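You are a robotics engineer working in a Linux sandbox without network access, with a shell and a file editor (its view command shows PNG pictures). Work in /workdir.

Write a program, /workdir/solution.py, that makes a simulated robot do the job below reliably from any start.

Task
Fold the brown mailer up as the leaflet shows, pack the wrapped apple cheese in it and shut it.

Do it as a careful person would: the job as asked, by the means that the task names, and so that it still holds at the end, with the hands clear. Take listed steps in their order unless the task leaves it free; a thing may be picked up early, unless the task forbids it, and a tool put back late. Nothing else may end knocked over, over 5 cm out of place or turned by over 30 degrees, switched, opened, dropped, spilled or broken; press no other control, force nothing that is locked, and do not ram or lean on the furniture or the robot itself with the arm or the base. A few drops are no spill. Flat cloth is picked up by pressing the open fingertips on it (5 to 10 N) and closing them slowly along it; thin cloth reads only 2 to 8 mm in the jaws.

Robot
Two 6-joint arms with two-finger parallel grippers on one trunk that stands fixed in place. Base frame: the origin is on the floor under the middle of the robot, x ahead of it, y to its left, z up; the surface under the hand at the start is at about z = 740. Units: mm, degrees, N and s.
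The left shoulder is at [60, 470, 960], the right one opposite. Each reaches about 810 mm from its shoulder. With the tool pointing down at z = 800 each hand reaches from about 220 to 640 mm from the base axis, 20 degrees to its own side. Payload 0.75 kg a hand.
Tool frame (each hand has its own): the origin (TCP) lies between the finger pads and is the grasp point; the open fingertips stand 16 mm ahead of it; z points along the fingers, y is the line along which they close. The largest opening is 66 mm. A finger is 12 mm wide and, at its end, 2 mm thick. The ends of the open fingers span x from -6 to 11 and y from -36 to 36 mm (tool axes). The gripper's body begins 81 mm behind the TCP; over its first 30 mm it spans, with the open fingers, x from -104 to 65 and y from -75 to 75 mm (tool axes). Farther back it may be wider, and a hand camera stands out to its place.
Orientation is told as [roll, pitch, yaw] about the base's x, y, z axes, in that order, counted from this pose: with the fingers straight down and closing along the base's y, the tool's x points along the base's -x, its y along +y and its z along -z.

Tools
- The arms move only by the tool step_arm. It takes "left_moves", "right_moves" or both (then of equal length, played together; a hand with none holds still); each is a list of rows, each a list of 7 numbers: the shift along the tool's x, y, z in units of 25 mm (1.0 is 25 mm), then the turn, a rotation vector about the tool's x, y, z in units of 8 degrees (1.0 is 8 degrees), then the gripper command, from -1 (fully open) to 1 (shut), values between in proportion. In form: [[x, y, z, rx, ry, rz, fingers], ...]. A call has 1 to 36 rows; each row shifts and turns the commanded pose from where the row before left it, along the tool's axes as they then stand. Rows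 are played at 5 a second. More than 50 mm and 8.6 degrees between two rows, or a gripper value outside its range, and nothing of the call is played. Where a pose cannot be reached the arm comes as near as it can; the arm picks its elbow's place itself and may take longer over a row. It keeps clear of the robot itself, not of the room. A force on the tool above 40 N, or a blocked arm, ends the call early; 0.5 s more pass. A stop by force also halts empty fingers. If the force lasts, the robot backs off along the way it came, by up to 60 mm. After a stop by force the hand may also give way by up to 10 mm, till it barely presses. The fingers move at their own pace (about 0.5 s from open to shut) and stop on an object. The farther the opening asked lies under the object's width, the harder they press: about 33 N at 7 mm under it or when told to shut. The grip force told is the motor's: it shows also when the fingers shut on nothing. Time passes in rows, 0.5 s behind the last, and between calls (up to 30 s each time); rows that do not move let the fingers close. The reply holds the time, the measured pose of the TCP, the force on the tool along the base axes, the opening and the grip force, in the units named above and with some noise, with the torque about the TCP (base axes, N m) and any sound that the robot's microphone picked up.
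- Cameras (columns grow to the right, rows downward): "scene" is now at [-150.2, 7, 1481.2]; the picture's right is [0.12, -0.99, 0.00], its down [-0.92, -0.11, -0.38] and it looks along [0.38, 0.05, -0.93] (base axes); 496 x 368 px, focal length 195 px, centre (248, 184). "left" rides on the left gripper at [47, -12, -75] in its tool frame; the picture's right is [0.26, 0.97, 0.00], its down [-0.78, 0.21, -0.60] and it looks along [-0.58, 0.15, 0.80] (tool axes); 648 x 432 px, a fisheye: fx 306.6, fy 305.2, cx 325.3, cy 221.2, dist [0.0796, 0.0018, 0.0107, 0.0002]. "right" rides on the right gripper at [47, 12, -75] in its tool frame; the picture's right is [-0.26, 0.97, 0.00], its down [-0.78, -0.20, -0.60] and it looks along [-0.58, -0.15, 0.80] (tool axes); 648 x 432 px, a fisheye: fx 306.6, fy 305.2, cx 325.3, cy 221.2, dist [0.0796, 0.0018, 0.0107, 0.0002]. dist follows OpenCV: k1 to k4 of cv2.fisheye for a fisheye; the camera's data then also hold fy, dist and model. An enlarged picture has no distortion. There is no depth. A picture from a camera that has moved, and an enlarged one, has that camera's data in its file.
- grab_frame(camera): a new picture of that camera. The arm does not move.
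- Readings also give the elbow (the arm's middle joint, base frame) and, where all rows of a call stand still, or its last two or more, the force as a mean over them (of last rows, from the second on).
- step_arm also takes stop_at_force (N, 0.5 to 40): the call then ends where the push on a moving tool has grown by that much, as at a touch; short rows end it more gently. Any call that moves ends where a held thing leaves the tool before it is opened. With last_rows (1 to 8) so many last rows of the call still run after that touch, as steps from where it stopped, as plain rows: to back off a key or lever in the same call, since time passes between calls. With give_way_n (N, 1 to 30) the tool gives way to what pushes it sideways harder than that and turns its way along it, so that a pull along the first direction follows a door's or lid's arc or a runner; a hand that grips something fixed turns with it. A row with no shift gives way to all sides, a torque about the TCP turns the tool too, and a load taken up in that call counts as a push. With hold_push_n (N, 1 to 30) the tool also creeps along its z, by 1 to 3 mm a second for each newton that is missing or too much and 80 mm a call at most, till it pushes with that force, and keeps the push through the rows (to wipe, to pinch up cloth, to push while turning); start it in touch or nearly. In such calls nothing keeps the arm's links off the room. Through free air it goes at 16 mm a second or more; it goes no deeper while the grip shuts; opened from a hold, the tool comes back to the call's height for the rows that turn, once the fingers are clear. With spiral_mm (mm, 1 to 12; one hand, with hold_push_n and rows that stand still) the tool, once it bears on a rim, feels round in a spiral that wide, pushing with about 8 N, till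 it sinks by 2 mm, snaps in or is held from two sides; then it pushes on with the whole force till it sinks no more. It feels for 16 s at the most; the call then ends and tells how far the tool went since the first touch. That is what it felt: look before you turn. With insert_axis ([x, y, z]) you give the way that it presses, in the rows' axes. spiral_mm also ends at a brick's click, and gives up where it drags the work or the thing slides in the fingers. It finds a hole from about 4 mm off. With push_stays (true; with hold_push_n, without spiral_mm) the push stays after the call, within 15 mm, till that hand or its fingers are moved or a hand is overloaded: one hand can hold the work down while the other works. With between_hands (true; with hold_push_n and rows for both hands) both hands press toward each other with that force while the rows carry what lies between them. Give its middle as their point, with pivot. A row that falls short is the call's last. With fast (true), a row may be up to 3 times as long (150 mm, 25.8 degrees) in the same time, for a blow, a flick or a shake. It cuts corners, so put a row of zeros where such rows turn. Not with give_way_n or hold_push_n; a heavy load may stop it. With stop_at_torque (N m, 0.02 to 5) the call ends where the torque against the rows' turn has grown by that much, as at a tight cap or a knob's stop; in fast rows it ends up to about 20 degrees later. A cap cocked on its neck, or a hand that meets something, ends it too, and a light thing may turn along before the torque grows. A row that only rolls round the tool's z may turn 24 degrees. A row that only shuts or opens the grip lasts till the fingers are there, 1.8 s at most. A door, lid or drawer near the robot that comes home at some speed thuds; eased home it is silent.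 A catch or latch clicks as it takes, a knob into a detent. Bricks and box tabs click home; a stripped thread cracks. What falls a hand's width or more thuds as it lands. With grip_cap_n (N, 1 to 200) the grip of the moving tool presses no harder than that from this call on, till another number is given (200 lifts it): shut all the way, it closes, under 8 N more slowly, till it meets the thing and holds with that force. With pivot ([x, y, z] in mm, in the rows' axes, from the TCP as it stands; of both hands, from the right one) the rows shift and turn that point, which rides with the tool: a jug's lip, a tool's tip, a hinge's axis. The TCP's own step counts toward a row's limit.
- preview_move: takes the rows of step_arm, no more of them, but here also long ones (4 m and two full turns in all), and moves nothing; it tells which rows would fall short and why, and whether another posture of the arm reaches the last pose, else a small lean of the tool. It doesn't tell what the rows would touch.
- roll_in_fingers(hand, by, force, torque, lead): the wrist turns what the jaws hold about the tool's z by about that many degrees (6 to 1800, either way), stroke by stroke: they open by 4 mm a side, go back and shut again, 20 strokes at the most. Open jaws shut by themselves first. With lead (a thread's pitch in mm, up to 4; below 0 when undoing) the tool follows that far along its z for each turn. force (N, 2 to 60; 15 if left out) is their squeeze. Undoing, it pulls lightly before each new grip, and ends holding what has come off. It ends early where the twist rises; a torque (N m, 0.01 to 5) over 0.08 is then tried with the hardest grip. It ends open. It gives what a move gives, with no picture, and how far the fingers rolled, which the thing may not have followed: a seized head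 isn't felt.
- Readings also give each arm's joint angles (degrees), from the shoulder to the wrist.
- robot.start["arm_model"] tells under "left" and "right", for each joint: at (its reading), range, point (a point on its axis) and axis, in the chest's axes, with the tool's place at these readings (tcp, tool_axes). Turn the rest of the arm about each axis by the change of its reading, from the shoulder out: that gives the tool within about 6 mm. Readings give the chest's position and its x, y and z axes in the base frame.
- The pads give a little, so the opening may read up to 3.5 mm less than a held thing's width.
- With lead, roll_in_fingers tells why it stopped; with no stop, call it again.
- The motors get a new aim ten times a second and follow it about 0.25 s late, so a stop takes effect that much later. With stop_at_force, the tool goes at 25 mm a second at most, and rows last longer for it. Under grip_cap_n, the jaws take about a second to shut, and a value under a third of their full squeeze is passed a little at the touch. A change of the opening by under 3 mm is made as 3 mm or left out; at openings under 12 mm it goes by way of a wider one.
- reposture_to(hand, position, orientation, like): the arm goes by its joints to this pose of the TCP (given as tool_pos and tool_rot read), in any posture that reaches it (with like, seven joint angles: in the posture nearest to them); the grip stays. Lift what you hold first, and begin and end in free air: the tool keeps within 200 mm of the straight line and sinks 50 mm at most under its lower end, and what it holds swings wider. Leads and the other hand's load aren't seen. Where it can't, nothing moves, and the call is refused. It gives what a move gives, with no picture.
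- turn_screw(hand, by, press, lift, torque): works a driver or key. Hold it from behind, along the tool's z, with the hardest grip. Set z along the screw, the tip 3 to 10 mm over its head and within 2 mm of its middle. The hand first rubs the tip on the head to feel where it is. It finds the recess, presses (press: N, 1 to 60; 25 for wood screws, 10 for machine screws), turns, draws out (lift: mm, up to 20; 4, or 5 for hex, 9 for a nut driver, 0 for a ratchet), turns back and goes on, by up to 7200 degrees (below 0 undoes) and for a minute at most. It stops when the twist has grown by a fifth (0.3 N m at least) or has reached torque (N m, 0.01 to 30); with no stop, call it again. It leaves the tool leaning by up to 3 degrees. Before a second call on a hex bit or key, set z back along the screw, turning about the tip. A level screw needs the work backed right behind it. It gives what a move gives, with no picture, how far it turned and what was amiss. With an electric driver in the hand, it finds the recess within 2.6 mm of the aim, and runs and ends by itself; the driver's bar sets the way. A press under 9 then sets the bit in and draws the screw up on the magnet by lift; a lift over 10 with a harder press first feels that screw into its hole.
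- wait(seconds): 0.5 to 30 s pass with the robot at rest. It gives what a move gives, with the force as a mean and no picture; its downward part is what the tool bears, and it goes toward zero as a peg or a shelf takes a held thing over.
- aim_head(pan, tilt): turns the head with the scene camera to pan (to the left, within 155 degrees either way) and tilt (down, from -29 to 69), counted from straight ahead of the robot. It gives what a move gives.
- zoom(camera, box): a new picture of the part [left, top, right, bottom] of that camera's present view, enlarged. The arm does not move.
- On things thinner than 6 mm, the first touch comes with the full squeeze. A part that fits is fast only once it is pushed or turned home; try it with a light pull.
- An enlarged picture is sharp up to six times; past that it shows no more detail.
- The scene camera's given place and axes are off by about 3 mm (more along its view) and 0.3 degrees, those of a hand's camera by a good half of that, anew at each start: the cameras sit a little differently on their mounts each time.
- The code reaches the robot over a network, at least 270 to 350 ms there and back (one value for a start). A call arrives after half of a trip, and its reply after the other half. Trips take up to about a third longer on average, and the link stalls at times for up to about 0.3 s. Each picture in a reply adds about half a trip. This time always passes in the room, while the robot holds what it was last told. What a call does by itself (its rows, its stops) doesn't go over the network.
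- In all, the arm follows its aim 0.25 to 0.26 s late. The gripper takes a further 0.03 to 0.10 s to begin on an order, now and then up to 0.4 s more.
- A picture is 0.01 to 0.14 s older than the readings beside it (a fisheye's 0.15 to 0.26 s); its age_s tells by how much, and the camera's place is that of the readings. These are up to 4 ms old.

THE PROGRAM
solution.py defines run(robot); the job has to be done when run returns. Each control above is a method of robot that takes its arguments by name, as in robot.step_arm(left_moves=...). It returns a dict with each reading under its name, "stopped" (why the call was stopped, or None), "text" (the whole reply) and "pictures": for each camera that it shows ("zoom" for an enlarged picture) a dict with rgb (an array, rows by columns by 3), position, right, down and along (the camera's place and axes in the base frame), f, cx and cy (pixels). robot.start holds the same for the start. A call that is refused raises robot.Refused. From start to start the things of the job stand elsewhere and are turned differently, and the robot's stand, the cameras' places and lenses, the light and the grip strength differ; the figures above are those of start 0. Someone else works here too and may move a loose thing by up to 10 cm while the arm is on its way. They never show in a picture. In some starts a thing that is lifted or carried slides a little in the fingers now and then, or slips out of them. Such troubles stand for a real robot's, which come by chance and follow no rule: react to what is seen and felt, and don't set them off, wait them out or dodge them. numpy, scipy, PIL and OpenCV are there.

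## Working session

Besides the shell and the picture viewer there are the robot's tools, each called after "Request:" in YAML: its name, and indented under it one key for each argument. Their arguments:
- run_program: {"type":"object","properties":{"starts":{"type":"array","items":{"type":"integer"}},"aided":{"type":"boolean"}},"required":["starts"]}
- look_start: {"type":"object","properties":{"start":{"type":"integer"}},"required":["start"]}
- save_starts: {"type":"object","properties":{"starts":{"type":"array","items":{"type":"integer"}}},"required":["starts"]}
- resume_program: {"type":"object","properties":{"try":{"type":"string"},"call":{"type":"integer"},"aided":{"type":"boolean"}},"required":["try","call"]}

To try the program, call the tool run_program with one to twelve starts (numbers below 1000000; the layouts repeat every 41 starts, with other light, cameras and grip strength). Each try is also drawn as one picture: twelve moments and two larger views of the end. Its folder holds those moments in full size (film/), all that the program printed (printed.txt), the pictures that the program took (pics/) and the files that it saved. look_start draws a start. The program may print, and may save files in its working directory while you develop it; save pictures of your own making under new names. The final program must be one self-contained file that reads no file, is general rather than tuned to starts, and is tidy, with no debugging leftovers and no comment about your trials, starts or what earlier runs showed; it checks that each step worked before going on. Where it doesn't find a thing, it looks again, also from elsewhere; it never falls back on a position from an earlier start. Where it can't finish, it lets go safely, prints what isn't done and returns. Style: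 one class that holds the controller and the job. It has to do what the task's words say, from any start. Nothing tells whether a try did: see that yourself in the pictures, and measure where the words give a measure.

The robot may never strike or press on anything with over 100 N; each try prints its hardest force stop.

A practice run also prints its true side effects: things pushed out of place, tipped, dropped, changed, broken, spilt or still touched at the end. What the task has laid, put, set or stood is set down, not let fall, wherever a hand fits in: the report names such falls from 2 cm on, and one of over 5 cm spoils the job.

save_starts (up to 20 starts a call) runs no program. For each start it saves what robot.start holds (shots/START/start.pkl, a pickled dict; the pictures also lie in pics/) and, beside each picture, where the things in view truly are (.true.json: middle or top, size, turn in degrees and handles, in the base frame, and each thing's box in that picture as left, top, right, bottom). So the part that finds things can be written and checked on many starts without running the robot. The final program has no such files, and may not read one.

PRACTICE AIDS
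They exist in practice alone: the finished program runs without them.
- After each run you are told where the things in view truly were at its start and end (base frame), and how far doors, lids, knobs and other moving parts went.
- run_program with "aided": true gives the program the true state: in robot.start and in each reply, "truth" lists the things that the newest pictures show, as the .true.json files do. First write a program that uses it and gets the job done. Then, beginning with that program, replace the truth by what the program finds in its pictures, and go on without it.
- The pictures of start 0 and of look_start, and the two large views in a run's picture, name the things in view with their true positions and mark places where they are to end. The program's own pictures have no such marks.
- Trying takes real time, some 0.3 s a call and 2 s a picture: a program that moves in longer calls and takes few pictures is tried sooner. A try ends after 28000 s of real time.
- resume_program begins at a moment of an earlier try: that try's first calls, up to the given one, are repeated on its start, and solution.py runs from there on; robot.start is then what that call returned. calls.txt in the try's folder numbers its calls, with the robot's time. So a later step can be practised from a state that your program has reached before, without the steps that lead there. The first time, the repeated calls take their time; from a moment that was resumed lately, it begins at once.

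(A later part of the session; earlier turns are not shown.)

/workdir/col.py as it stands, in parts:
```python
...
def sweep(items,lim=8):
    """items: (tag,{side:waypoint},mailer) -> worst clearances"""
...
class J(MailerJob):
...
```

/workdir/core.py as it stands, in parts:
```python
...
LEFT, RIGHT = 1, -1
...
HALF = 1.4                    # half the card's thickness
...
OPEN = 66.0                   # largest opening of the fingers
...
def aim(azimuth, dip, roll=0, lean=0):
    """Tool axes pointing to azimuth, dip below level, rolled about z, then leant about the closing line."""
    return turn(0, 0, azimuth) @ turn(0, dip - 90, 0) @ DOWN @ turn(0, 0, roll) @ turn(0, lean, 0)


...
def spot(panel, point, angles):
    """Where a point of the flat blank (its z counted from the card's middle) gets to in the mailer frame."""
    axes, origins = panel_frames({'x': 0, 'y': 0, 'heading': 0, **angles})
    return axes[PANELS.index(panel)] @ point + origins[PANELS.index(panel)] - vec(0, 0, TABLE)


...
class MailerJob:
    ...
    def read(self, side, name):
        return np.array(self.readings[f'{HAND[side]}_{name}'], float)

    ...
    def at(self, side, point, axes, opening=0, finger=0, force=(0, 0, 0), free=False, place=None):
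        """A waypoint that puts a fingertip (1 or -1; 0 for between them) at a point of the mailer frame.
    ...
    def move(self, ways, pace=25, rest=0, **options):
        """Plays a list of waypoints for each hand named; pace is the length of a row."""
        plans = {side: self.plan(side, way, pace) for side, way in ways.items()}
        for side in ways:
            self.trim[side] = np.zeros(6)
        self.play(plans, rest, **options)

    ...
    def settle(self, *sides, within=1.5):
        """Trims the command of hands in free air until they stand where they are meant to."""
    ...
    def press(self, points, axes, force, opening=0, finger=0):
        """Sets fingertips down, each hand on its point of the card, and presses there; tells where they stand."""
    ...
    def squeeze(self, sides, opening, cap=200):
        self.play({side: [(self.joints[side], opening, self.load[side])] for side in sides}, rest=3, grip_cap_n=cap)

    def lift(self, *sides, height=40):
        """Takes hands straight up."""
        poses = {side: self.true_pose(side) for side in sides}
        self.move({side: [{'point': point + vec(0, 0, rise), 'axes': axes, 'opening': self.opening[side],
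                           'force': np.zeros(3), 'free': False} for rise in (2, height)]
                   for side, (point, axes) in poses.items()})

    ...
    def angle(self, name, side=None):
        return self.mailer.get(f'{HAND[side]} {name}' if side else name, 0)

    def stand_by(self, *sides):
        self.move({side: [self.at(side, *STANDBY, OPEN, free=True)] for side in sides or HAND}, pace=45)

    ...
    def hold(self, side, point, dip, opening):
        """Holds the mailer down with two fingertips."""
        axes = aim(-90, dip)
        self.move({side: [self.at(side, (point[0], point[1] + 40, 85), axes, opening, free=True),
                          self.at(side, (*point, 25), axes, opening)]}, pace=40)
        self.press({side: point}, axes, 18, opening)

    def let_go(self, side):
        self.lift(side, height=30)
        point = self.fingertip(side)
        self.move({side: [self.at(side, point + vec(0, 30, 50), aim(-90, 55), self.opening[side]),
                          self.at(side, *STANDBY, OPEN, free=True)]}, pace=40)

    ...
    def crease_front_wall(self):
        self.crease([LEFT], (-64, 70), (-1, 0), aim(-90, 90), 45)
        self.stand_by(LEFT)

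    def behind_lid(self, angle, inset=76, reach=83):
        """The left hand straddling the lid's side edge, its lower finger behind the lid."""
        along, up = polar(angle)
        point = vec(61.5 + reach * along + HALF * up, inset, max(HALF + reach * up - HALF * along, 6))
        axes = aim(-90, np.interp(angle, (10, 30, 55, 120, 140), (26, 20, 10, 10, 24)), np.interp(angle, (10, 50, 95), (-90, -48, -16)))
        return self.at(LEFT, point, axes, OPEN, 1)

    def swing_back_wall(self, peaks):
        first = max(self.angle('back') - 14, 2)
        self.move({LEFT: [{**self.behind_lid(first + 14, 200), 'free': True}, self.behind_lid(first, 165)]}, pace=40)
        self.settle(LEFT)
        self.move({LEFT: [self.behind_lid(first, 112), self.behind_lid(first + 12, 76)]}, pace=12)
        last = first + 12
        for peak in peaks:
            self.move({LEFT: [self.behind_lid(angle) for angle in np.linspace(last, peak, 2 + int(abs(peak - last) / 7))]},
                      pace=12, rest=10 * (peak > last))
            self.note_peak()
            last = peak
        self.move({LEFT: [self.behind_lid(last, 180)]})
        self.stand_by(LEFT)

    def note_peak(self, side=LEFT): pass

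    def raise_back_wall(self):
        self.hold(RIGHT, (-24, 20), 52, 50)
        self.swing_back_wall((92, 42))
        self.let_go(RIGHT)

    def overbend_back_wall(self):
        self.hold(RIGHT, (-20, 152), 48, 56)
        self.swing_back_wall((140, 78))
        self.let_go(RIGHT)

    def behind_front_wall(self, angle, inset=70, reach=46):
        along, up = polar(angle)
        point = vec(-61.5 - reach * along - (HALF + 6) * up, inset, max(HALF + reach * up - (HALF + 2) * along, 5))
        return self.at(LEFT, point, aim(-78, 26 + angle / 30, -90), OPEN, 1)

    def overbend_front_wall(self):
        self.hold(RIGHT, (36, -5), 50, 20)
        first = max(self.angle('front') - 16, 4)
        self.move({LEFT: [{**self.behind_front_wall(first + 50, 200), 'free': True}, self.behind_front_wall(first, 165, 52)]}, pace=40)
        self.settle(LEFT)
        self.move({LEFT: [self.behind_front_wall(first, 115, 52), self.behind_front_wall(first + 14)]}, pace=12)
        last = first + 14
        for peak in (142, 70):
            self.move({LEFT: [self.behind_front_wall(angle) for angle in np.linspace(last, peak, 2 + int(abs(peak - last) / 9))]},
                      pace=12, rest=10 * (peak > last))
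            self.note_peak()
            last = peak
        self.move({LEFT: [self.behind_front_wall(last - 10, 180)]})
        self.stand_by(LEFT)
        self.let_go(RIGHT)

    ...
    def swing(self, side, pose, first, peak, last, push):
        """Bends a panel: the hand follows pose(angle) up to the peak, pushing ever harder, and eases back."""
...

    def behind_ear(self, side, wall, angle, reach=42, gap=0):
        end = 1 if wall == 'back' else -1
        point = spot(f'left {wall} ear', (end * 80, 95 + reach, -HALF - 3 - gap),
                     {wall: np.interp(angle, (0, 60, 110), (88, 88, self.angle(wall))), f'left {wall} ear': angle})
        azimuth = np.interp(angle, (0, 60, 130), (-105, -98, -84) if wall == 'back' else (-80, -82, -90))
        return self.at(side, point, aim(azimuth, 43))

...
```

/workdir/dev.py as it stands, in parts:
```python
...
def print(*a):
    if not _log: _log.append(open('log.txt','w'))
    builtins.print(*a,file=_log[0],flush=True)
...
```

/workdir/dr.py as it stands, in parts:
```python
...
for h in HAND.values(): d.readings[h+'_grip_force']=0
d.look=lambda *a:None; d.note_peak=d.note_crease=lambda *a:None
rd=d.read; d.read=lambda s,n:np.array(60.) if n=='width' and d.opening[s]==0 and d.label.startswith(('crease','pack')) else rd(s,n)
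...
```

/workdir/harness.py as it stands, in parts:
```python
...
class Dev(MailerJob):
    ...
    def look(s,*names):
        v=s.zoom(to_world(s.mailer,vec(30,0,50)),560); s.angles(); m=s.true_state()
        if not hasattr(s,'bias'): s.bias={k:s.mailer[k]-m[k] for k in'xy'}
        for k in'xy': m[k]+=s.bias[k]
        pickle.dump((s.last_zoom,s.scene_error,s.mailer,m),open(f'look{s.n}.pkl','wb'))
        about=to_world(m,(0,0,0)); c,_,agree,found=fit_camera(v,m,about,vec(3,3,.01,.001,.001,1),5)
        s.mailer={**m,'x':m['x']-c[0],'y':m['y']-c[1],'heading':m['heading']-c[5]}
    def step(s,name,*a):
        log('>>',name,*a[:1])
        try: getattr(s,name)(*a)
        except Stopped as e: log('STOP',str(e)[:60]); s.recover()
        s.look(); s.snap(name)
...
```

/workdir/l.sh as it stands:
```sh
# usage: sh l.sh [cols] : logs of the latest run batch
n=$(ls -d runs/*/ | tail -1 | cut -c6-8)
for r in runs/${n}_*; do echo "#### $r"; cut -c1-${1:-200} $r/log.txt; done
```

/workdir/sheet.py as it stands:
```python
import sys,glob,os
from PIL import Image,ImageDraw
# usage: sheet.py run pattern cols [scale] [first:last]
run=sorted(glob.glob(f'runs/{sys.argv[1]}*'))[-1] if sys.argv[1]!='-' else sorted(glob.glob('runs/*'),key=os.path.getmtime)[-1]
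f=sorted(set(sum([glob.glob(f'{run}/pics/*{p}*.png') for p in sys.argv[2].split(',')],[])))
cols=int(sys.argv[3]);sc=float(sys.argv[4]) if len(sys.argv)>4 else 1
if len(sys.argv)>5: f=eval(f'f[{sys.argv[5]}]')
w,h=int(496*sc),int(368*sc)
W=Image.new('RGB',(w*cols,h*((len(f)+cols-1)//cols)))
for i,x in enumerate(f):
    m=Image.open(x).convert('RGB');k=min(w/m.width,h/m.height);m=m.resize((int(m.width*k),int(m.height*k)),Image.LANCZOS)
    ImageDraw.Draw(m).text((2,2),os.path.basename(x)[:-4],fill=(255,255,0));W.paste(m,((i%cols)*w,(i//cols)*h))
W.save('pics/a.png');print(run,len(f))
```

```bash
cd /workdir && python3 - <<'E'
s=open('core.py').read()
a=s.index("    def behind_ear(")
s=s[:a]+'''    def against(self, side, panel, point, angles, axes, opening=0, finger=0, gap=0):
        """A waypoint that lays a fingertip on the outer face of a panel, at a point of the flat blank."""
        middle = spot(panel, (*point, 0), angles)
        normal = spot(panel, (*point, -1), angles) - middle
        return self.at(side, middle + normal * (HALF + gap + abs(normal @ axes) @ (6, 1.5, 0)), axes, opening, finger)

    def behind_ear(self, side, wall, angle, reach=42, gap=0):
        ear, end = f'left {wall} ear', 1 if wall == 'back' else -1
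        azimuth = np.interp(angle, (0, 70, 135), (-110, -82, -67) if wall == 'back' else (-76, -80, -90))
        angles = {wall: np.interp(angle, (0, 40, 110), (self.angle(wall), 90, self.angle(wall))), ear: angle}
        return self.against(side, ear, (end * 78, 95 + reach), angles, aim(azimuth, 43, -90), gap=gap)

    def fold_ear(self, side, wall):
        first = self.angle(f'{wall} ear', side)
        self.move({side: [{**self.behind_ear(side, wall, 0, 100, 12), 'free': True},
                          self.behind_ear(side, wall, first, 42, 10)]}, pace=35)
        self.swing(side, lambda angle: self.behind_ear(side, wall, angle), first, 135, 65, 3)
        self.move({side: [self.at(side, (0, 175, 60), aim(-85, 45, -90))]})

    def fold_ears(self, side):
        self.hold(-side, (-8, 112), 54, 50)
        for wall in ('back', 'front'):
            self.fold_ear(side, wall)
        self.stand_by(side)
        self.let_go(-side)
'''
a=s.index("    def swing_back_wall("); b=s.index("    def note_peak(")
s=s[:a]+'''    def swing_back_wall(self, peak, last, push):
        first = max(self.angle('back') - 14, 2)
        self.move({LEFT: [{**self.behind_lid(first + 14, 200), 'free': True}, self.behind_lid(first, 165)]}, pace=40)
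        self.settle(LEFT)
        self.move({LEFT: [self.behind_lid(first, 112), self.behind_lid(first + 12, 76)]}, pace=12)
        self.swing(LEFT, self.behind_lid, first + 12, peak, last, push)
        self.move({LEFT: [self.behind_lid(last - 8, 180)]})
        self.stand_by(LEFT)

'''+s[b:]
s=s.replace("self.swing_back_wall((92, 42))","self.swing_back_wall(92, 42, 3)").replace("self.swing_back_wall((140, 78))","self.swing_back_wall(144, 80, 6)")
a=s.index("        last = first + 14\n"); b=s.index("        self.stand_by(LEFT)",a)
s=s[:a]+'''        self.swing(LEFT, self.behind_front_wall, first + 14, 146, 74, 9)
        self.move({LEFT: [self.behind_front_wall(64, 180)]})
'''+s[b:]
open('core.py','w').write(s)
E
cat > solution.py <<'E'
import sys; sys.path.insert(0,'/workdir')
from harness import *
@guard
def run(robot):
    d=Dev(robot,'029_start39')
    d.step('overbend_front_wall'); d.step('overbend_back_wall')
    d.step('fold_ears',LEFT); d.step('fold_ears',RIGHT)
E
python3 dr.py 383 "{'front':71,'back':71,'left inner':18,'right inner':18}"
```

```text
overbend_front_wall () 101 rows q5min [40. 33.] |q4,q6|max [142.  93.] r.rail/right wing -1@12-88; r.rail/lid -1@14-86; r.fin+1/back -1@16-82; r.fin+1/lid 4@16-82; r.rail/back -1@16-82; l.fin+1/left front ear -1@38-66; l.fin+1/front -1@40-62
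overbend_back_wall () 107 rows q5min [48. 36.] |q4,q6|max [115. 143.] l.fin+1/left wing -1@44-68; l.fin-1/front 1@58-58; l.fin-1/left front ear 4@58-58
fold_ears (1,) 127 rows q5min [22. 30.] |q4,q6|max [135. 116.] l.fin-1/left back ear -1@28-32; l.fin+1/left back ear -1@30-32; l.fin+1/left front ear -1@68-72; l.fin-1/left front ear -1@68-72; l.d405/left wing -0@84-88
fold_ears (-1,) 127 rows q5min [30. 22.] |q4,q6|max [135. 116.] l.fin+1/left back ear 3@16-110; r.fin-1/right back ear -1@28-32; r.fin+1/right back ear -1@30-32; r.fin-1/right front ear -1@68-72; r.fin+1/right front ear -1@68-72; r.d405/right wing -0@84-88
```

```bash
cd /workdir && sed -i 's/(-76, -80, -90))/(-74, -74, -76))/' core.py && python3 dr.py 383 "{'front':18,'back':41,'left inner':18,'right inner':18}"
```

```text
overbend_front_wall () 109 rows q5min [40. 33.] |q4,q6|max [150.  93.] l.fin+1/left front ear -1@36-44; l.fin+1/front -1@42-44
overbend_back_wall () 111 rows q5min [48. 36.] |q4,q6|max [115. 143.] l.fin+1/lid 4@42-42; l.fin+1/left wing -1@42-46; l.fin-1/front 1@62-62; l.fin-1/left front ear 4@62-62
fold_ears (1,) 127 rows q5min [22. 30.] |q4,q6|max [139. 116.] l.fin-1/left back ear -1@28-32; l.fin+1/left back ear -1@30-32; l.fin+1/left front ear -1@68-90; l.fin-1/left front ear -1@68-72
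fold_ears (-1,) 127 rows q5min [30. 22.] |q4,q6|max [139. 116.] l.fin+1/left back ear 3@16-110; r.fin-1/right back ear -1@28-32; r.fin+1/right back ear -1@30-32; r.fin-1/right front ear -1@68-72; r.fin+1/right front ear -1@68-90
```

Request:
resume_program:
  try: "029_start39"
  call: 198
  aided: true

```text
start 39: the program ran to its end; ended at 493 s after 79 calls; force stops 1, the hardest at 40 N; side effects: none; picture: runs/030_start39/film.png
truly, at the start (base frame, mm): brown mailer middle [320.0, 117.0, 741.0], turned -89.0 degrees; wrapped apple cheese middle [266.0, -230.0, 756.0], turned -92.0 degrees; brown mailer inside top [324.0, 117.0, 743.0], turned -89.0 degrees; brown mailer left outer wall middle [316.0, 247.0, 741.0], turned to 0.0 degrees (shut 90.0, open 0.0); brown mailer right inner wall middle [325.0, -82.0, 741.0], turned to 0.0 degrees (shut 90.0, open 0.0); brown mailer back wall middle [413.0, 120.0, 741.0], turned to -0.0 degrees (shut 90.0, open 0.0); brown mailer right wall top middle [324.0, -47.0, 741.0], turned to 0.0 degrees (shut 90.0, open 0.0); brown mailer front wall middle [227.0, 115.0, 741.0], turned to 0.0 degrees (shut 90.0, open 0.0); brown mailer right front ear middle [231.0, -7.0, 741.0], turned to -0.0 degrees (shut 90.0, open 0.0); brown mailer right outer wall middle [323.0, -13.0, 741.0], turned to 0.0 degrees (shut 90.0, open 0.0); brown mailer left back ear middle [408.0, 242.0, 741.0], turned to 0.0 degrees (shut 90.0, open 0.0); brown mailer left wall top middle [315.0, 282.0, 741.0], turned to 0.0 degrees (shut 90.0, open 0.0); brown mailer left front ear middle [225.0, 237.0, 741.0], turned to -0.0 degrees (shut 90.0, open 0.0); brown mailer left inner wall middle [314.0, 316.0, 741.0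], turned to 0.0 degrees (shut 90.0, open 0.0); brown mailer right back ear middle [414.0, -3.0, 741.0], turned to 0.0 degrees (shut 90.0, open 0.0); brown mailer lid middle [504.0, 122.0, 741.0], turned to 0.0 degrees (shut 90.0, open 0.0)
truly, at the end (base frame, mm): brown mailer middle [406.0, 19.0, 742.0], turned -96.0 degrees; wrapped apple cheese middle [590.0, -333.0, 756.0], turned -90.0 degrees; brown mailer inside top [410.0, 18.0, 743.0], turned -96.0 degrees; brown mailer left inner wall middle [428.0, 215.0, 752.0], turned to 18.2 degrees (shut 90.0, open 0.0); brown mailer right inner wall middle [384.0, -178.0, 751.0], turned to 17.8 degrees (shut 90.0, open 0.0); brown mailer left wall top middle [425.0, 183.0, 742.0], turned to 0.9 degrees (shut 90.0, open 0.0); brown mailer right wall top middle [388.0, -145.0, 742.0], turned to 0.3 degrees (shut 90.0, open 0.0); brown mailer left outer wall middle [421.0, 148.0, 742.0], turned to -0.0 degrees (shut 90.0, open 0.0); brown mailer right outer wall middle [392.0, -111.0, 741.0], turned to 0.0 degrees (shut 90.0, open 0.0); brown mailer left back ear middle [467.0, 114.0, 780.0], turned to 75.4 degrees (shut 90.0, open 0.0); brown mailer left lid wing middle [531.0, 116.0, 854.0], turned to -1.0 degrees (shut 90.0, open 0.0); brown mailer right lid wing middle [506.0, -104.0, 854.0], turned to 0.0 degrees (shut 90.0, open 0.0); brown mailer left front ear middle [359.0, 123.0, 782.0], turned to 83.6 degrees (shut 90.0, open 0.0); brown mailer right back ear middle [444.0, -89.0, 780.0], turned to 73.3 degrees (shut 90.0, open 0.0); brown mailer right front ear middle [337.0, -73.0, 782.0], turned to 82.9 degrees (shut 90.0, open 0.0); brown mailer lid middle [518.0, 6.0, 854.0], turned to -0.2 degrees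 (shut 90.0, open 0.0)
truly, parts that move: brown mailer left outer wall turns from 90 (shut) to 0 (open) degrees: 0 at the start, -0.1 to 1.3 on the way, -0 at the end; brown mailer right inner wall turns from 90 (shut) to 0 (open) degrees: 0 at the start, 0 to 46.8 on the way, 17.8 at the end; brown mailer back wall turns from 90 (shut) to 0 (open) degrees: -0 at the start, -0 to 92.3 on the way, 65.7 at the end; brown mailer right wall top turns from 90 (shut) to 0 (open) degrees: 0 at the start, -0.8 to 0.4 on the way, 0.3 at the end; brown mailer front wall turns from 90 (shut) to 0 (open) degrees: 0 at the start, 0 to 117.3 on the way, 51.9 at the end; brown mailer right front ear turns from 90 (shut) to 0 (open) degrees: -0 at the start, -0 to 148.3 on the way, 82.9 at the end; brown mailer right outer wall turns from 90 (shut) to 0 (open) degrees: 0 at the start, 0 to 0.5 on the way, 0 at the end; brown mailer left back ear turns from 90 (shut) to 0 (open) degrees: 0 at the start, -6.1 to 136.1 on the way, 75.4 at the end
```

```bash
cd /workdir && sh l.sh 230; python3 sheet.py 030 zoom 4 0.8
```

```text
#### runs/030_start39
resumed at call 198 328.9 328.9
>> overbend_front_wall
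   ! 211 stopped in row 16 (right hand): the force on the tool passed its limit at 40 N (the readings are from after the stop); the commanded pose is now the measured one
STOP stopped in row 16 (right hand): the force on the tool passed
   ang 217 {Rinner: 18, back: 40, front: 61, Lback ear: 2, Lfront ear: 6, Linner: 18} [416.0, 12.0, 742.0] -11.0 0
== overbend_front_wall: call 218 t 363.3 412.0 8.5 -10.7
>> overbend_back_wall
228 l tip [-3.9 72.5 59.2] err [-0.  -3.   6.8] F [ 6.3 -3.   4.3] w 66.0
228 r tip [-21.1 150.6   8.2] err [-1.6  1.7 -0.5] F [-1.8 -1.  12.4] w 56.4
   ang 229 {Rinner: 18, back: 42, front: 61, Lback ear: -6, Lfront ear: 6, Linner: 18, Rback ear: -6, lid: -8, Llid wing: -10} [405.0, 16.0, 741.0] -7.0 0
   ang 235 {Rinner: 18, back: 73, front: 61, Lfront ear: 6, Linner: 18} [405.0, 16.0, 742.0] -7.0 0
== overbend_back_wall: call 236 t 402.5 400.7 12.8 -7.0
>> fold_ears 1
244 l tip [36.1 64.4 27.7] err [ 0.5 -3.9  0.9] F [-4.3  4.6  3.9] w 0.0
244 r tip [ -6.2 109.7   7.8] err [0.9 1.4 0.6] F [-7.1 -8.9 26.5] w 49.8
   ang 245 {Rinner: 18, back: 68, front: 61, Lback ear: 136, Lfront ear: 6, Linner: 18} [405.0, 18.0, 742.0] -6.0 0
249 l tip [-43.3  61.9  32.3] err [-4.5 -7.2 -0.1] F [-1.   3.   4.1] w 0.0
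249 r tip [ -5.7 109.3   8.2] err [1.4 1.7 1. ] F [-6.8 -7.3 26.2] w 49.8
   ang 250 {Rinner: 18, back: 68, front: 54, Lback ear: 75, Lfront ear: 150, Linner: 18} [405.0, 19.0, 742.0] -6.0 0
   ang 256 {Rinner: 18, back: 68, front: 54, Lback ear: 75, Lfront ear: 84, Linner: 18} [406.0, 19.0, 741.0] -7.0 0
== fold_ears: call 257 t 447.9 400.7 15.6 -6.8
>> fold_ears -1
264 r tip [40.3 67.3 30.8] err [2.6 0.5 1.7] F [-4.  -4.8  5.5] w 0.0
264 l tip [ -6.7 111.8   7.8] err [ 0.1 -0.5 -0.2] F [-0.5  0.7 17.2] w 49.5
   ang 265 {Rinner: 18, back: 66, front: 54, Lback ear: 75, Lfront ear: 84, Linner: 18, Rback ear: 133} [406.0, 19.0, 741.0] -6.0 0
269 r tip [-49.1  63.9  35.5] err [-4.6  6.1  0.9] F [-2.2 -5.1  4. ] w 0.0
269 l tip [ -6.2 112.5   7.8] err [ 0.7  0.1 -0.2] F [-2.3  0.5 19.4] w 49.2
   ang 270 {Rinner: 18, back: 66, front: 52, Rfront ear: 148, Lback ear: 75, Lfront ear: 84, Linner: 18, Rback ear: 73} [406.0, 19.0, 741.0] -6.0 0
   ang 276 {Rinner: 18, back: 66, front: 52, Rfront ear: 83, Lback ear: 75, Lfront ear: 84, Linner: 18, Rback ear: 73} [406.0, 19.0, 742.0] -6.0 0
== fold_ears: call 277 t 492.8 401.9 15.3 -6.5
runs/030_start39 9
```

View /workdir/pics/a.png

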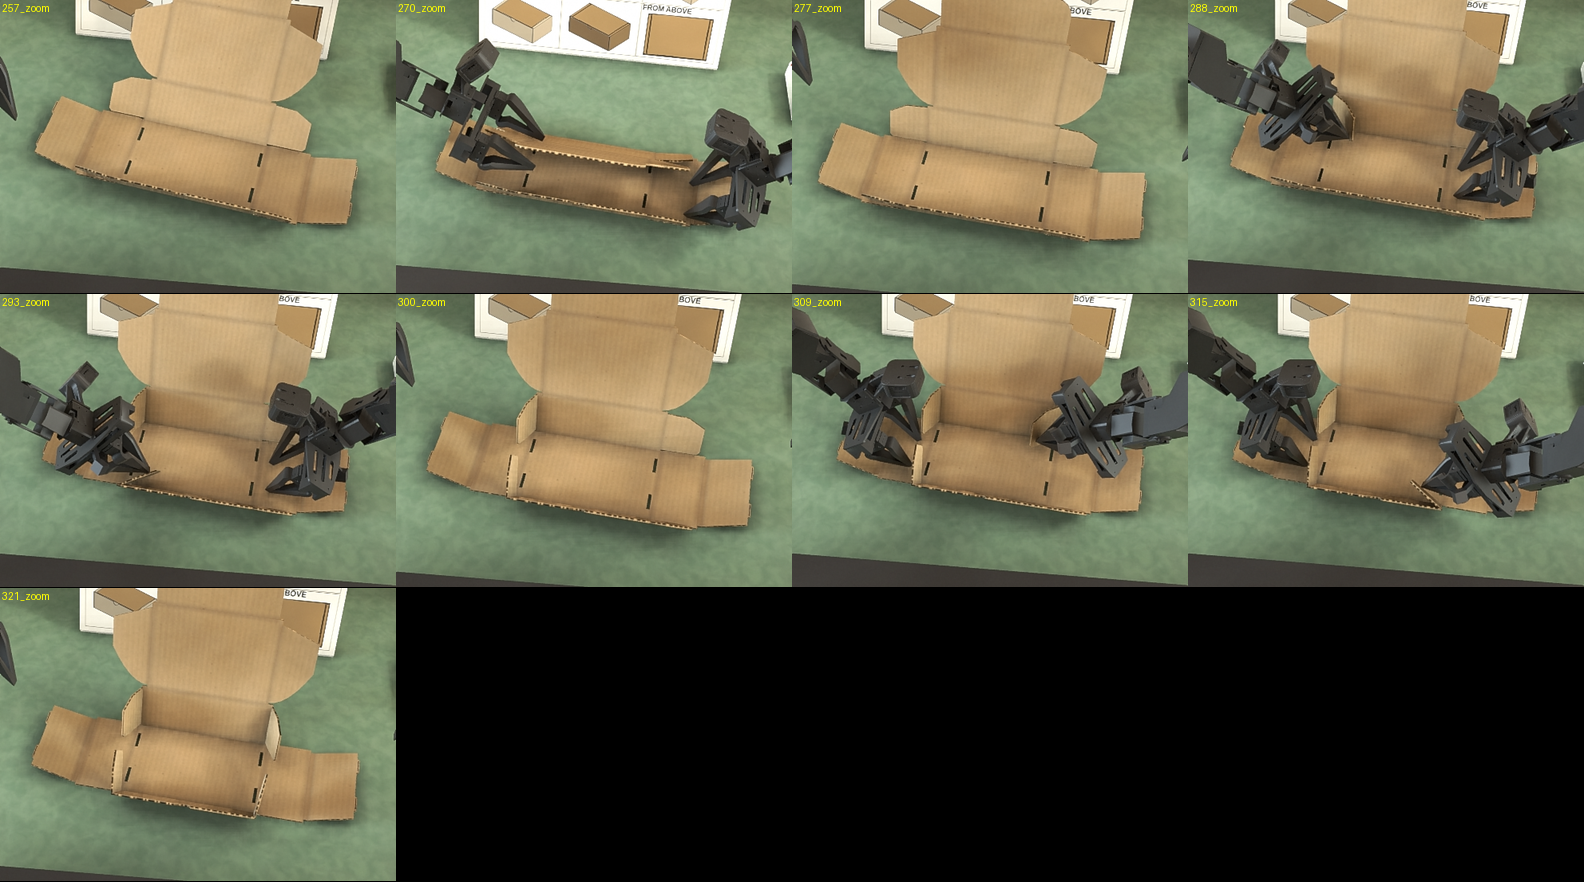

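```bash
cd /workdir && cat >> core.py <<'E'

    def under_side_wall(self, side, angle, gap=0):
        angles = {'left outer': angle, 'left inner': self.angle('inner', side) + angle / 8}
        return self.against(side, 'left inner', (-10, 212), angles, aim(-90, 30 + angle / 15, -90), OPEN, 1, gap)

    def raise_side_wall(self, side):
        first = self.angle('outer', side)
        if first < 8:
            way = [self.at(side, point, aim(-90, 30, -90), OPEN, 1) for point in ((-10, 250, 40), (-10, 245, 8))]
        else:
            way = [self.under_side_wall(side, first, gap) for gap in (30, 12)]
        self.move({side: [{**way[0], 'free': True}, way[1]]}, pace=35)
        self.settle(side)
        self.swing(side, lambda angle: self.under_side_wall(side, angle), first - 2, 92, 35, 2)

    def over_side_wall(self, side, outer, rolled, gap=0):
        """The upper fingertip on the inner wall, the lower one backing the outer wall."""
        top = np.interp(rolled, (20, 100, 180), (0, 48, 90))
        dip = np.interp(rolled, (20, 60, 90, 120, 150, 180), (32, 42, 55, 75, 86, 90))
        axes = aim(-90, dip, -90, np.interp(rolled, (20, 110), (8, 20)))
        angles = {'left outer': outer, 'left top': top, 'left inner': rolled - top}
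        inset = spot('left inner', (0, 212, -2.5), angles)[1]
        opening = np.clip((101 - inset) / np.sin(np.radians(dip)), 0, OPEN) if rolled > 90 else OPEN
        return self.against(side, 'left inner', (-18, 212), angles, axes, opening, -1, gap)

    def roll_side_wall(self, side):
        outer, rolled = self.angle('outer', side), self.angle('top', side) + self.angle('inner', side)
        self.move({side: [{**self.over_side_wall(side, outer, rolled, 30), 'free': True}]}, pace=35)
        self.move({side: [self.over_side_wall(side, angle, rolled) for angle in np.linspace(outer, 90, 6)]}, pace=14)
        self.note_peak(side)
        for a, b in ((rolled, 90), (90, 135), (135, 165), (165, 180)):
            self.move({side: [self.over_side_wall(side, 90, angle) for angle in np.linspace(a, b, 6)]}, pace=10)
            self.note_peak(side)
        self.squeeze([side], 0, 30)
        self.note_peak(side)
        self.squeeze([side], 40)
        self.lift(side, height=80)
        self.stand_by(side)

    def fold_side_wall(self, side):
        self.hold(-side, (-8, 60), 56, 40)
        self.raise_side_wall(side)
        self.look()
        self.roll_side_wall(side)
        self.let_go(-side)
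E
cat > t7.py <<'E'
from col import *
j=J(385); j.mailer.update({'front':85,'back':87,'left inner':18,'right inner':18,**{f'{s} {w} ear':88 for s in('left','right') for w in('front','back')}})
h=j.at(RIGHT,(-8,60,6),aim(-90,56),40)
sweep([(a,{LEFT:j.under_side_wall(LEFT,a),RIGHT:h},{**j.mailer,'left outer':a}) for a in range(0,91,15)],8)
sweep([(a,{LEFT:j.over_side_wall(LEFT,a,25),RIGHT:h},{**j.mailer,'left outer':a,'left inner':25}) for a in range(40,91,10)],8)
T=lambda r:np.interp(r,(20,100,180),(0,48,90))
sweep([(a,{LEFT:j.over_side_wall(LEFT,90,a),RIGHT:h},{**j.mailer,'left outer':90,'left top':T(a),'left inner':a-T(a)}) for a in range(20,181,10)],8)
for a in(60,90,120,150,180): g=j.over_side_wall(LEFT,90,a); print(a,g['tip']-(385,0,740),g['opening'],g['axes'][:,2].round(2))
E
python3 t7.py
```

```text
   {'l': 'q5 41..57 q4 82..93 q6 -66..-27', 'r': 'q5 29..29 q4 59..59 q6 -98..-98'}
   l.fin+1/left inner -1@0-60; r.fin-1/front 8@0-90; r.fin-1/right front ear -1@0-90; r.fin+1/right back ear -1@0-90; r.rail/right wing -1@0-90
   {'l': 'q5 53..59 q4 78..83 q6 -51..-39', 'r': 'q5 29..29 q4 59..59 q6 -98..-98'}
   l.fin-1/left inner 2@40-50; r.fin-1/front 8@40-90; r.fin-1/right front ear -1@40-90; r.fin+1/right back ear -1@40-90; r.rail/right wing -1@40-90
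   {'l': 'q5 52..77 q4 14..85 q6 -42..40', 'r': 'q5 29..29 q4 59..59 q6 -98..-98'}
   r.fin-1/front 8@20-180; r.fin-1/right front ear -1@20-180; r.fin+1/right back ear -1@20-180; r.rail/right wing -1@20-180; l.d405/left wing -1@40-180; l.fin+1/left outer 1@100-180; l.d405/lid -1@100-180; l.fin+1/left front ear 2@110-180; l.body/left wing -1@110-180; l.fin+1/left top 1@120-180; l.body/lid -1@120-180; l.body/tuck -1@120-180; l.fin+1/left back ear 2@130-180; l.fin-1/left inner 2@150-180; l.fin+1/left inner 8@180; l.fin-1/left front ear 6@180; l.fin-1/left back ear 7@180; l.fin-1/left top 2@180
60 [-18.          59.04609819  95.42428048] 66.0 [-0.23 -0.72 -0.65]
90 [-18.          49.81682494  73.30373618] 66.0 [-0.3  -0.55 -0.78]
120 [-18.          52.5129313   49.53839685] 49.46674271137047 [-0.34 -0.24 -0.91]
150 [-18.          66.64247834  30.22402661] 33.444983893526135 [-0.34 -0.07 -0.94]
180 [-18.   88.6  20.7] 12.0 [-0.34  0.   -0.94]
```

```bash
cd /workdir && sed -i 's/(20, 110), (8, 20)/(20, 110), (-8, -20)/' core.py && python3 - <<'E'
s=open('core.py').read()
s=s.replace("""        self.hold(-side, (-8, 60), 56, 40)
        self.raise_side_wall(side)
        self.look()
        self.roll_side_wall(side)
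        self.let_go(-side)
""","""        self.hold_inside(-side)
        self.raise_side_wall(side)
        self.look()
        self.roll_side_wall(side)
        self.lift(-side, height=80)
        self.stand_by(-side)

    def hold_inside(self, side):
        axes = aim(-90, 88, -90, -18)
        self.move({side: [self.at(side, (-14, 62, 95), axes, 24, free=True)]}, pace=40)
        self.press({side: (-10, 58)}, axes, 18, 24)
""")
open('core.py','w').write(s)
E
sed -i 's/^h=.*/h=j.at(RIGHT,(-10,58,6),aim(-90,88,-90,-18),24)/; $d' t7.py; python3 t7.py
cat > solution.py <<'E'
import sys; sys.path.insert(0,'/workdir')
from harness import *
@guard
def run(robot):
    d=Dev(robot,'030_start39')
    d.step('fold_side_wall',RIGHT)
E
```

```text
   {'l': 'q5 41..57 q4 82..93 q6 -66..-27', 'r': 'q5 41..41 q4 -22..-22 q6 74..74'}
   l.fin+1/left inner -1@0-60; r.fin-1/front 7@0-90; r.fin+1/front 6@0-90; r.fin+1/right front ear -1@0-90; r.d405/lid 8@0-90
   {'l': 'q5 40..49 q4 107..113 q6 -73..-63', 'r': 'q5 41..41 q4 -22..-22 q6 74..74'}
   l.fin-1/left inner 2@40-50; r.fin-1/front 7@40-90; r.fin+1/front 6@40-90; r.fin+1/right front ear -1@40-90; r.d405/lid 8@40-90
   {'l': 'q5 7..42 q4 -27..118 q6 -63..78', 'r': 'q5 41..41 q4 -22..-22 q6 74..74'}
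   r.fin-1/front 7@20-180; r.fin+1/front 6@20-180; r.fin+1/right front ear -1@20-180; r.d405/lid 8@20-180; l.fin+1/left outer 1@100-180; l.fin+1/left front ear 2@110-180; l.fin+1/left top 1@120-180; l.rail/r.rail -5@140-180; l.fin-1/left inner 2@150-180; l.fin-1/front 6@170-180; l.fin+1/front 8@180; l.fin+1/left inner 8@180; l.fin-1/left front ear 5@180; l.fin-1/left top 2@180
```

Request:
resume_program:
  try: "030_start39"
  call: 277
  aided: true

```text
start 39: the program ran to its end; ended at 525 s after 17 calls; force stops 1, the hardest at 40 N; side effects: parcel box is still touched; parcel box right roll is still touched; picture: runs/031_start39/film.png
truly, at the start (base frame, mm): brown mailer middle [320.0, 117.0, 741.0], turned -89.0 degrees; wrapped apple cheese middle [266.0, -230.0, 756.0], turned -92.0 degrees; brown mailer inside top [324.0, 117.0, 743.0], turned -89.0 degrees; brown mailer left outer wall middle [316.0, 247.0, 741.0], turned to 0.0 degrees (shut 90.0, open 0.0); brown mailer right inner wall middle [325.0, -82.0, 741.0], turned to 0.0 degrees (shut 90.0, open 0.0); brown mailer back wall middle [413.0, 120.0, 741.0], turned to -0.0 degrees (shut 90.0, open 0.0); brown mailer right wall top middle [324.0, -47.0, 741.0], turned to 0.0 degrees (shut 90.0, open 0.0); brown mailer front wall middle [227.0, 115.0, 741.0], turned to 0.0 degrees (shut 90.0, open 0.0); brown mailer right front ear middle [231.0, -7.0, 741.0], turned to -0.0 degrees (shut 90.0, open 0.0); brown mailer right outer wall middle [323.0, -13.0, 741.0], turned to 0.0 degrees (shut 90.0, open 0.0); brown mailer left back ear middle [408.0, 242.0, 741.0], turned to 0.0 degrees (shut 90.0, open 0.0); brown mailer left wall top middle [315.0, 282.0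, 741.0], turned to 0.0 degrees (shut 90.0, open 0.0); brown mailer left front ear middle [225.0, 237.0, 741.0], turned to -0.0 degrees (shut 90.0, open 0.0); brown mailer left inner wall middle [314.0, 316.0, 741.0], turned to 0.0 degrees (shut 90.0, open 0.0); brown mailer right back ear middle [414.0, -3.0, 741.0], turned to 0.0 degrees (shut 90.0, open 0.0); brown mailer lid middle [504.0, 122.0, 741.0], turned to 0.0 degrees (shut 90.0, open 0.0)
truly, at the end (base frame, mm): brown mailer middle [406.0, 19.0, 741.0], turned -96.0 degrees; wrapped apple cheese middle [590.0, -333.0, 756.0], turned -90.0 degrees; brown mailer inside top [410.0, 19.0, 743.0], turned -96.0 degrees; brown mailer right inner wall middle [395.0, -82.0, 841.0], turned to 18.0 degrees (shut 90.0, open 0.0); brown mailer right wall top middle [395.0, -87.0, 807.0], turned to -0.6 degrees (shut 90.0, open 0.0); brown mailer left front ear middle [358.0, 125.0, 782.0], turned to 79.2 degrees (shut 90.0, open 0.0); brown mailer left outer wall middle [420.0, 149.0, 742.0], turned to 0.0 degrees (shut 90.0, open 0.0); brown mailer right front ear middle [337.0, -71.0, 782.0], turned to 84.4 degrees (shut 90.0, open 0.0); brown mailer right outer wall middle [395.0, -83.0, 773.0], turned to 82.3 degrees (shut 90.0, open 0.0); brown mailer left back ear middle [466.0, 115.0, 780.0], turned to 75.3 degrees (shut 90.0, open 0.0); brown mailer front wall middle [326.0, 28.0, 766.0], turned to 51.9 degrees (shut 90.0, open 0.0); brown mailer right back ear middle [444.0, -82.0, 780.0], turned to 85.9 degrees (shut 90.0, open 0.0); brown mailer left wall top middle [424.0, 183.0, 742.0], turned to 0.9 degrees (shut 90.0, open 0.0); brown mailer back wall middle [480.0, 11.0, 770.0], turned to 65.6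 degrees (shut 90.0, open 0.0); brown mailer right lid wing middle [506.0, -102.0, 854.0], turned to 0.0 degrees (shut 90.0, open 0.0); brown mailer left inner wall middle [427.0, 216.0, 752.0], turned to 18.2 degrees (shut 90.0, open 0.0)
truly, parts that move: brown mailer left outer wall turns from 90 (shut) to 0 (open) degrees: 0 at the start, 0 to 0 on the way, 0 at the end; brown mailer right inner wall turns from 90 (shut) to 0 (open) degrees: 0 at the start, 0 to 34 on the way, 18 at the end; brown mailer back wall turns from 90 (shut) to 0 (open) degrees: -0 at the start, -0 to 73.2 on the way, 65.6 at the end; brown mailer right wall top turns from 90 (shut) to 0 (open) degrees: 0 at the start, -0.6 to 7.6 on the way, -0.6 at the end; brown mailer front wall turns from 90 (shut) to 0 (open) degrees: 0 at the start, 0 to 117.3 on the way, 51.9 at the end; brown mailer right front ear turns from 90 (shut) to 0 (open) degrees: -0 at the start, -0 to 148.3 on the way, 84.4 at the end; brown mailer right outer wall turns from 90 (shut) to 0 (open) degrees: 0 at the start, 0 to 86.3 on the way, 82.3 at the end; brown mailer left back ear turns from 90 (shut) to 0 (open) degrees: 0 at the start, -6.1 to 136.1 on the way, 75.3 at the end
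```

```bash
cd /workdir && sh l.sh 230 | tail -22; python3 sheet.py 031 zoom 4 0.8
```

```text
   ang 289 {Rinner: 34, back: 66, Rtop: 8, front: 52, Rfront ear: 87, Router: 86, Lback ear: 75, Lfront ear: 79, Linner: 18, Rback ear: 88} [406.0, 19.0, 741.0] -6.0 0
   ang 291 {Rinner: 22, back: 66, front: 52, Rfront ear: 83, Router: 44, Lback ear: 75, Lfront ear: 79, Linner: 18, Rback ear: 73} [406.0, 19.0, 741.0] -6.0 0
293 r tip [-16.4 110.7  69.9] err [ 2.1  6.3 12. ] F [-6.2 -5.7 11.5] w 64.0
293 l tip [-12.2  59.    6.9] err [-0.1  0.8  0.6] F [ 1.3 -1.  13.2] w 23.8
   ang 294 {Rinner: 18, back: 66, front: 52, Rfront ear: 84, Router: 82, Lback ear: 75, Lfront ear: 79, Linner: 18, Rback ear: 86} [406.0, 19.0, 741.0] -6.0 0
 try: getattr(s,name)(*a)
         ~~~~~~~~~~~~~~~^^^^
  File "/workdir/core.py", line 1000, in fold_side_wall
    self.roll_side_wall(side)
    ~~~~~~~~~~~~~~~~~~~^^^^^^
  File "/workdir/core.py", line 988, in roll_side_wall
    self.move({side: [self.over_side_wall(side, 90, angle) for angle in np.linspace(a, b, 6)]}, pace=10)
    ~~~~~~~~~^^^^^^^^^^^^^^^^^^^^^^^^^^^^^^^^^^^^^^^^^^^^^^^^^^^^^^^^^^^^^^^^^^^^^^^^^^^^^^^^^^^^^^^^^^^
  File "/workdir/core.py", line 496, in move
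    plans = {side: self.plan(side, way, pace) for side, way in ways.items()}
                   ~~~~~~~~~^^^^^^^^^^^^^^^^^
  File "/workdir/core.py", line 468, in plan
    end = self.joints_for(side, goal['point'], goal['axes'])
  File "/workdir/core.py", line 440, in joints_for
    raise RuntimeError(f'the {HAND[side]} hand cannot reach {np.round(point)}')
RuntimeError: the right hand cannot reach [369. -67. 807.]

runs/031_start39 3
```

View /workdir/pics/a.png

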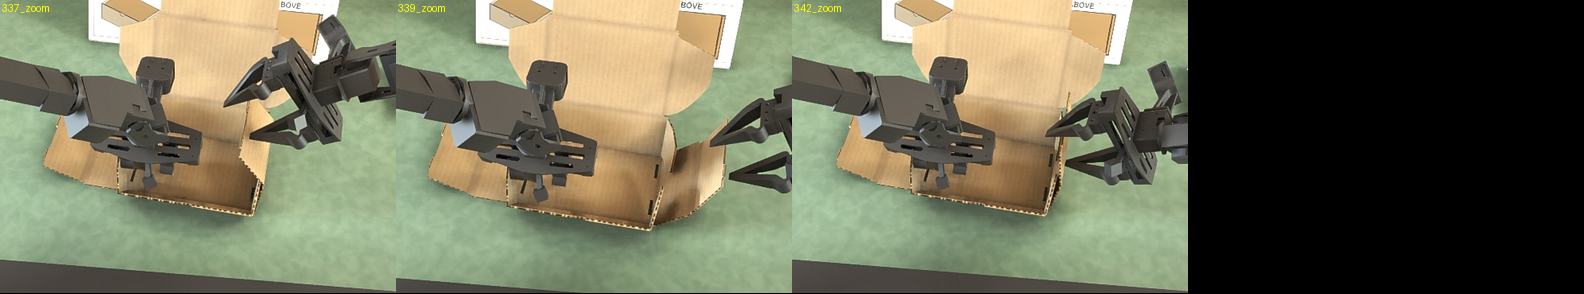

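```bash
cd /workdir && python3 - <<'E'
s=open('core.py').read()
a=s.index("    def over_side_wall(")
s=s[:a].rstrip()+'''
        self.move({side: [self.at(side, (-10, 255, 70), aim(-90, 40, -90), OPEN, 1),
                          self.at(side, (-10, 235, 130), aim(-90, 70, -30), OPEN, free=True)]}, pace=35)

    def over_side_wall(self, side, outer, rolled, gap=0):
        """The inner fingertip on the inner wall, the other one backing the outer wall."""
        top = np.interp(rolled, (20, 100, 180), (0, 48, 90))
        dip = np.interp(rolled, (90, 120, 150, 180), (74, 80, 87, 90))
        angles = {'left outer': outer, 'left top': top, 'left inner': rolled - top}
        inset = spot('left inner', (0, 215, -2.5), angles)[1]
        opening = np.clip((101 - inset) / np.sin(np.radians(dip)), 0, OPEN) if rolled > 85 else OPEN
        return self.against(side, 'left inner', (-14, 215), angles, aim(-90, dip, 90), opening, 1, gap)

    def roll_side_wall(self, side):
        outer, rolled = self.angle('outer', side), self.angle('top', side) + self.angle('inner', side)
        self.move({side: [{**self.over_side_wall(side, outer, rolled, 35), 'free': True}]}, pace=35)
        self.move({side: [self.over_side_wall(side, angle, rolled, gap)
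                          for angle, gap in zip(np.linspace(outer, 90, 6), (7, 5, 3, 2, 1, 0))]}, pace=14)
        self.note_peak(side)
        for a, b in ((rolled, 90), (90, 135), (135, 165), (165, 180)):
            self.move({side: [self.over_side_wall(side, 90, angle) for angle in np.linspace(a, b, 6)]}, pace=10)
            self.note_peak(side)
        self.squeeze([side], 0, 30)
        self.note_peak(side)
        self.squeeze([side], 40)
        self.lift(side, height=80)
        self.stand_by(side)

    def fold_side_wall(self, side):
        self.hold_inside(-side)
        self.raise_side_wall(side)
        self.look()
        self.roll_side_wall(side)
        self.lift(-side, height=90)
        self.stand_by(-side)

    def hold_inside(self, side):
        axes = aim(-90, 77, 90)
        self.move({side: [self.at(side, (-14, 120, 120), axes, free=True), self.at(side, (-14, 46, 85), axes)]}, pace=40)
        self.press({side: (-14, 46)}, axes, 18)
'''
open('core.py','w').write(s)
E
sed -i 's/^h=.*/h=j.at(RIGHT,(-14,46,6),aim(-90,77,90),0)/' t7.py; python3 t7.py; python3 dr.py 400 "{'front':52,'back':66,'left inner':18,'right inner':18}" | cut -c1-300
```

```text
   {'l': 'q5 41..57 q4 82..93 q6 -66..-27', 'r': 'q5 43..43 q4 12..12 q6 -138..-138'}
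   l.fin+1/left inner -1@0-60; r.fin-1/right front ear 5@0-90
   {'l': 'q5 41..48 q4 15..21 q6 -161..-146', 'r': 'q5 43..43 q4 12..12 q6 -138..-138'}
   l.fin+1/left inner -0@40-90; r.fin-1/right front ear 5@40-90
   {'l': 'q5 45..55 q4 0..16 q6 -146..-130', 'r': 'q5 43..43 q4 12..12 q6 -138..-138'}
   l.fin+1/left inner 2@20-180; r.fin-1/right front ear 5@20-180; l.fin-1/left outer 1@100-180; l.fin-1/left top 1@100-180; l.fin-1/left front ear 2@110-180; l.rail/r.rail 1@130-180; l.fin-1/left back ear 5@150-180; l.fin+1/left front ear 6@180; l.fin+1/left top 2@180; l.fin-1/left inner 8@180
(d,name)(*a); W={}
                             ~~~~~~~~~~~~~~~^^^^
  File "/workdir/core.py", line 1002, in fold_side_wall
    self.roll_side_wall(side)
    ~~~~~~~~~~~~~~~~~~~^^^^^^
  File "/workdir/core.py", line 985, in roll_side_wall
    self.move({side: [{**self.over_side_wall(side, outer, rolled, 35), 'free': True}]}, pace=35)
    ~~~~~~~~~^^^^^^^^^^^^^^^^^^^^^^^^^^^^^^^^^^^^^^^^^^^^^^^^^^^^^^^^^^^^^^^^^^^^^^^^^^^^^^^^^^^
  File "/workdir/core.py", line 496, in move
    plans = {side: self.plan(side, way, pace) for side, way in ways.items()}
                   ~~~~~~~~~^^^^^^^^^^^^^^^^^
  File "/workdir/core.py", line 468, in plan
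    end = self.joints_for(side, goal['point'], goal['axes'])
  File "/workdir/core.py", line 440, in joints_for
    raise RuntimeError(f'the {HAND[side]} hand cannot reach {np.round(point)}')
RuntimeError: the right hand cannot reach [ 386. -260.  727.]
```

```bash
cd /workdir && sed -i "s/^d.look=lambda \*a:None;/d.look=lambda *a:d.mailer.update({'left outer':44,'right outer':44}) if d.label=='fold_side_wall' else None;/" dr.py && sed -i 's/(-14, 46/(-14, 49/g; s/(90, 120, 150, 180), (74, 80, 87, 90)/(90, 120, 150, 180), (76, 80, 86, 90)/' core.py && python3 dr.py 400 "{'front':52,'back':66,'left inner':18,'right inner':18}" | cut -c1-400
```

```text
fold_side_wall (-1,) 226 rows q5min [44. 41.] |q4,q6|max [ 91. 165.] r.fin+1/right inner 1@48-116
```

Request:
resume_program:
  try: "030_start39"
  call: 277
  aided: true

```text
start 39: the program ran to its end; ended at 570 s after 31 calls; force stops 0; side effects: none; picture: runs/032_start39/film.png
truly, at the start (base frame, mm): brown mailer middle [320.0, 117.0, 741.0], turned -89.0 degrees; wrapped apple cheese middle [266.0, -230.0, 756.0], turned -92.0 degrees; brown mailer inside top [324.0, 117.0, 743.0], turned -89.0 degrees; brown mailer left outer wall middle [316.0, 247.0, 741.0], turned to 0.0 degrees (shut 90.0, open 0.0); brown mailer right inner wall middle [325.0, -82.0, 741.0], turned to 0.0 degrees (shut 90.0, open 0.0); brown mailer back wall middle [413.0, 120.0, 741.0], turned to -0.0 degrees (shut 90.0, open 0.0); brown mailer right wall top middle [324.0, -47.0, 741.0], turned to 0.0 degrees (shut 90.0, open 0.0); brown mailer front wall middle [227.0, 115.0, 741.0], turned to 0.0 degrees (shut 90.0, open 0.0); brown mailer right front ear middle [231.0, -7.0, 741.0], turned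 to -0.0 degrees (shut 90.0, open 0.0); brown mailer right outer wall middle [323.0, -13.0, 741.0], turned to 0.0 degrees (shut 90.0, open 0.0); brown mailer left back ear middle [408.0, 242.0, 741.0], turned to 0.0 degrees (shut 90.0, open 0.0); brown mailer left wall top middle [315.0, 282.0, 741.0], turned to 0.0 degrees (shut 90.0, open 0.0); brown mailer left front ear middle [225.0, 237.0, 741.0], turned to -0.0 degrees (shut 90.0, open 0.0); brown mailer left inner wall middle [314.0, 316.0, 741.0], turned to 0.0 degrees (shut 90.0, open 0.0); brown mailer right back ear middle [414.0, -3.0, 741.0], turned to 0.0 degrees (shut 90.0, open 0.0); brown mailer lid middle [504.0, 122.0, 741.0], turned to 0.0 degrees (shut 90.0, open 0.0)
truly, at the end (base frame, mm): brown mailer middle [407.0, 18.0, 741.0], turned -96.0 degrees; wrapped apple cheese middle [590.0, -333.0, 756.0], turned -90.0 degrees; brown mailer inside top [411.0, 18.0, 743.0], turned -96.0 degrees; brown mailer left inner wall middle [429.0, 214.0, 752.0], turned to 18.2 degrees (shut 90.0, open 0.0); brown mailer right inner wall middle [393.0, -106.0, 832.0], turned to 45.7 degrees (shut 90.0, open 0.0); brown mailer right wall top middle [393.0, -113.0, 799.0], turned to 1.3 degrees (shut 90.0, open 0.0); brown mailer left wall top middle [425.0, 182.0, 742.0], turned to 0.9 degrees (shut 90.0, open 0.0); brown mailer right outer wall middle [394.0, -96.0, 769.0], turned to 59.7 degrees (shut 90.0, open 0.0); brown mailer left outer wall middle [421.0, 147.0, 742.0], turned to 0.0 degrees (shut 90.0, open 0.0); brown mailer left back ear middle [471.0, 113.0, 781.0], turned to 75.3 degrees (shut 90.0, open 0.0); brown mailer right back ear middle [449.0, -90.0, 781.0], turned to 73.6 degrees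 (shut 90.0, open 0.0); brown mailer left front ear middle [365.0, 121.0, 781.0], turned to 83.6 degrees (shut 90.0, open 0.0); brown mailer right front ear middle [344.0, -74.0, 781.0], turned to 82.9 degrees (shut 90.0, open 0.0); brown mailer right lid wing middle [517.0, -105.0, 849.0], turned to 0.0 degrees (shut 90.0, open 0.0); brown mailer left lid wing middle [542.0, 114.0, 849.0], turned to -1.0 degrees (shut 90.0, open 0.0); brown mailer front wall middle [330.0, 27.0, 769.0], turned to 59.9 degrees (shut 90.0, open 0.0)
truly, parts that move: brown mailer left outer wall turns from 90 (shut) to 0 (open) degrees: 0 at the start, 0 to 0 on the way, 0 at the end; brown mailer right inner wall turns from 90 (shut) to 0 (open) degrees: 0 at the start, 0 to 80.3 on the way, 45.7 at the end; brown mailer back wall turns from 90 (shut) to 0 (open) degrees: -0 at the start, -0 to 65.7 on the way, 60.4 at the end; brown mailer right wall top turns from 90 (shut) to 0 (open) degrees: 0 at the start, 0 to 12.7 on the way, 1.3 at the end; brown mailer front wall turns from 90 (shut) to 0 (open) degrees: 0 at the start, 0 to 61.3 on the way, 59.9 at the end; brown mailer right front ear turns from 90 (shut) to 0 (open) degrees: -0 at the start, -0 to 123.8 on the way, 82.9 at the end; brown mailer right outer wall turns from 90 (shut) to 0 (open) degrees: 0 at the start, 0 to 104.4 on the way, 59.7 at the end; brown mailer left back ear turns from 90 (shut) to 0 (open) degrees: 0 at the start, 0 to 75.4 on the way, 75.3 at the end
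```

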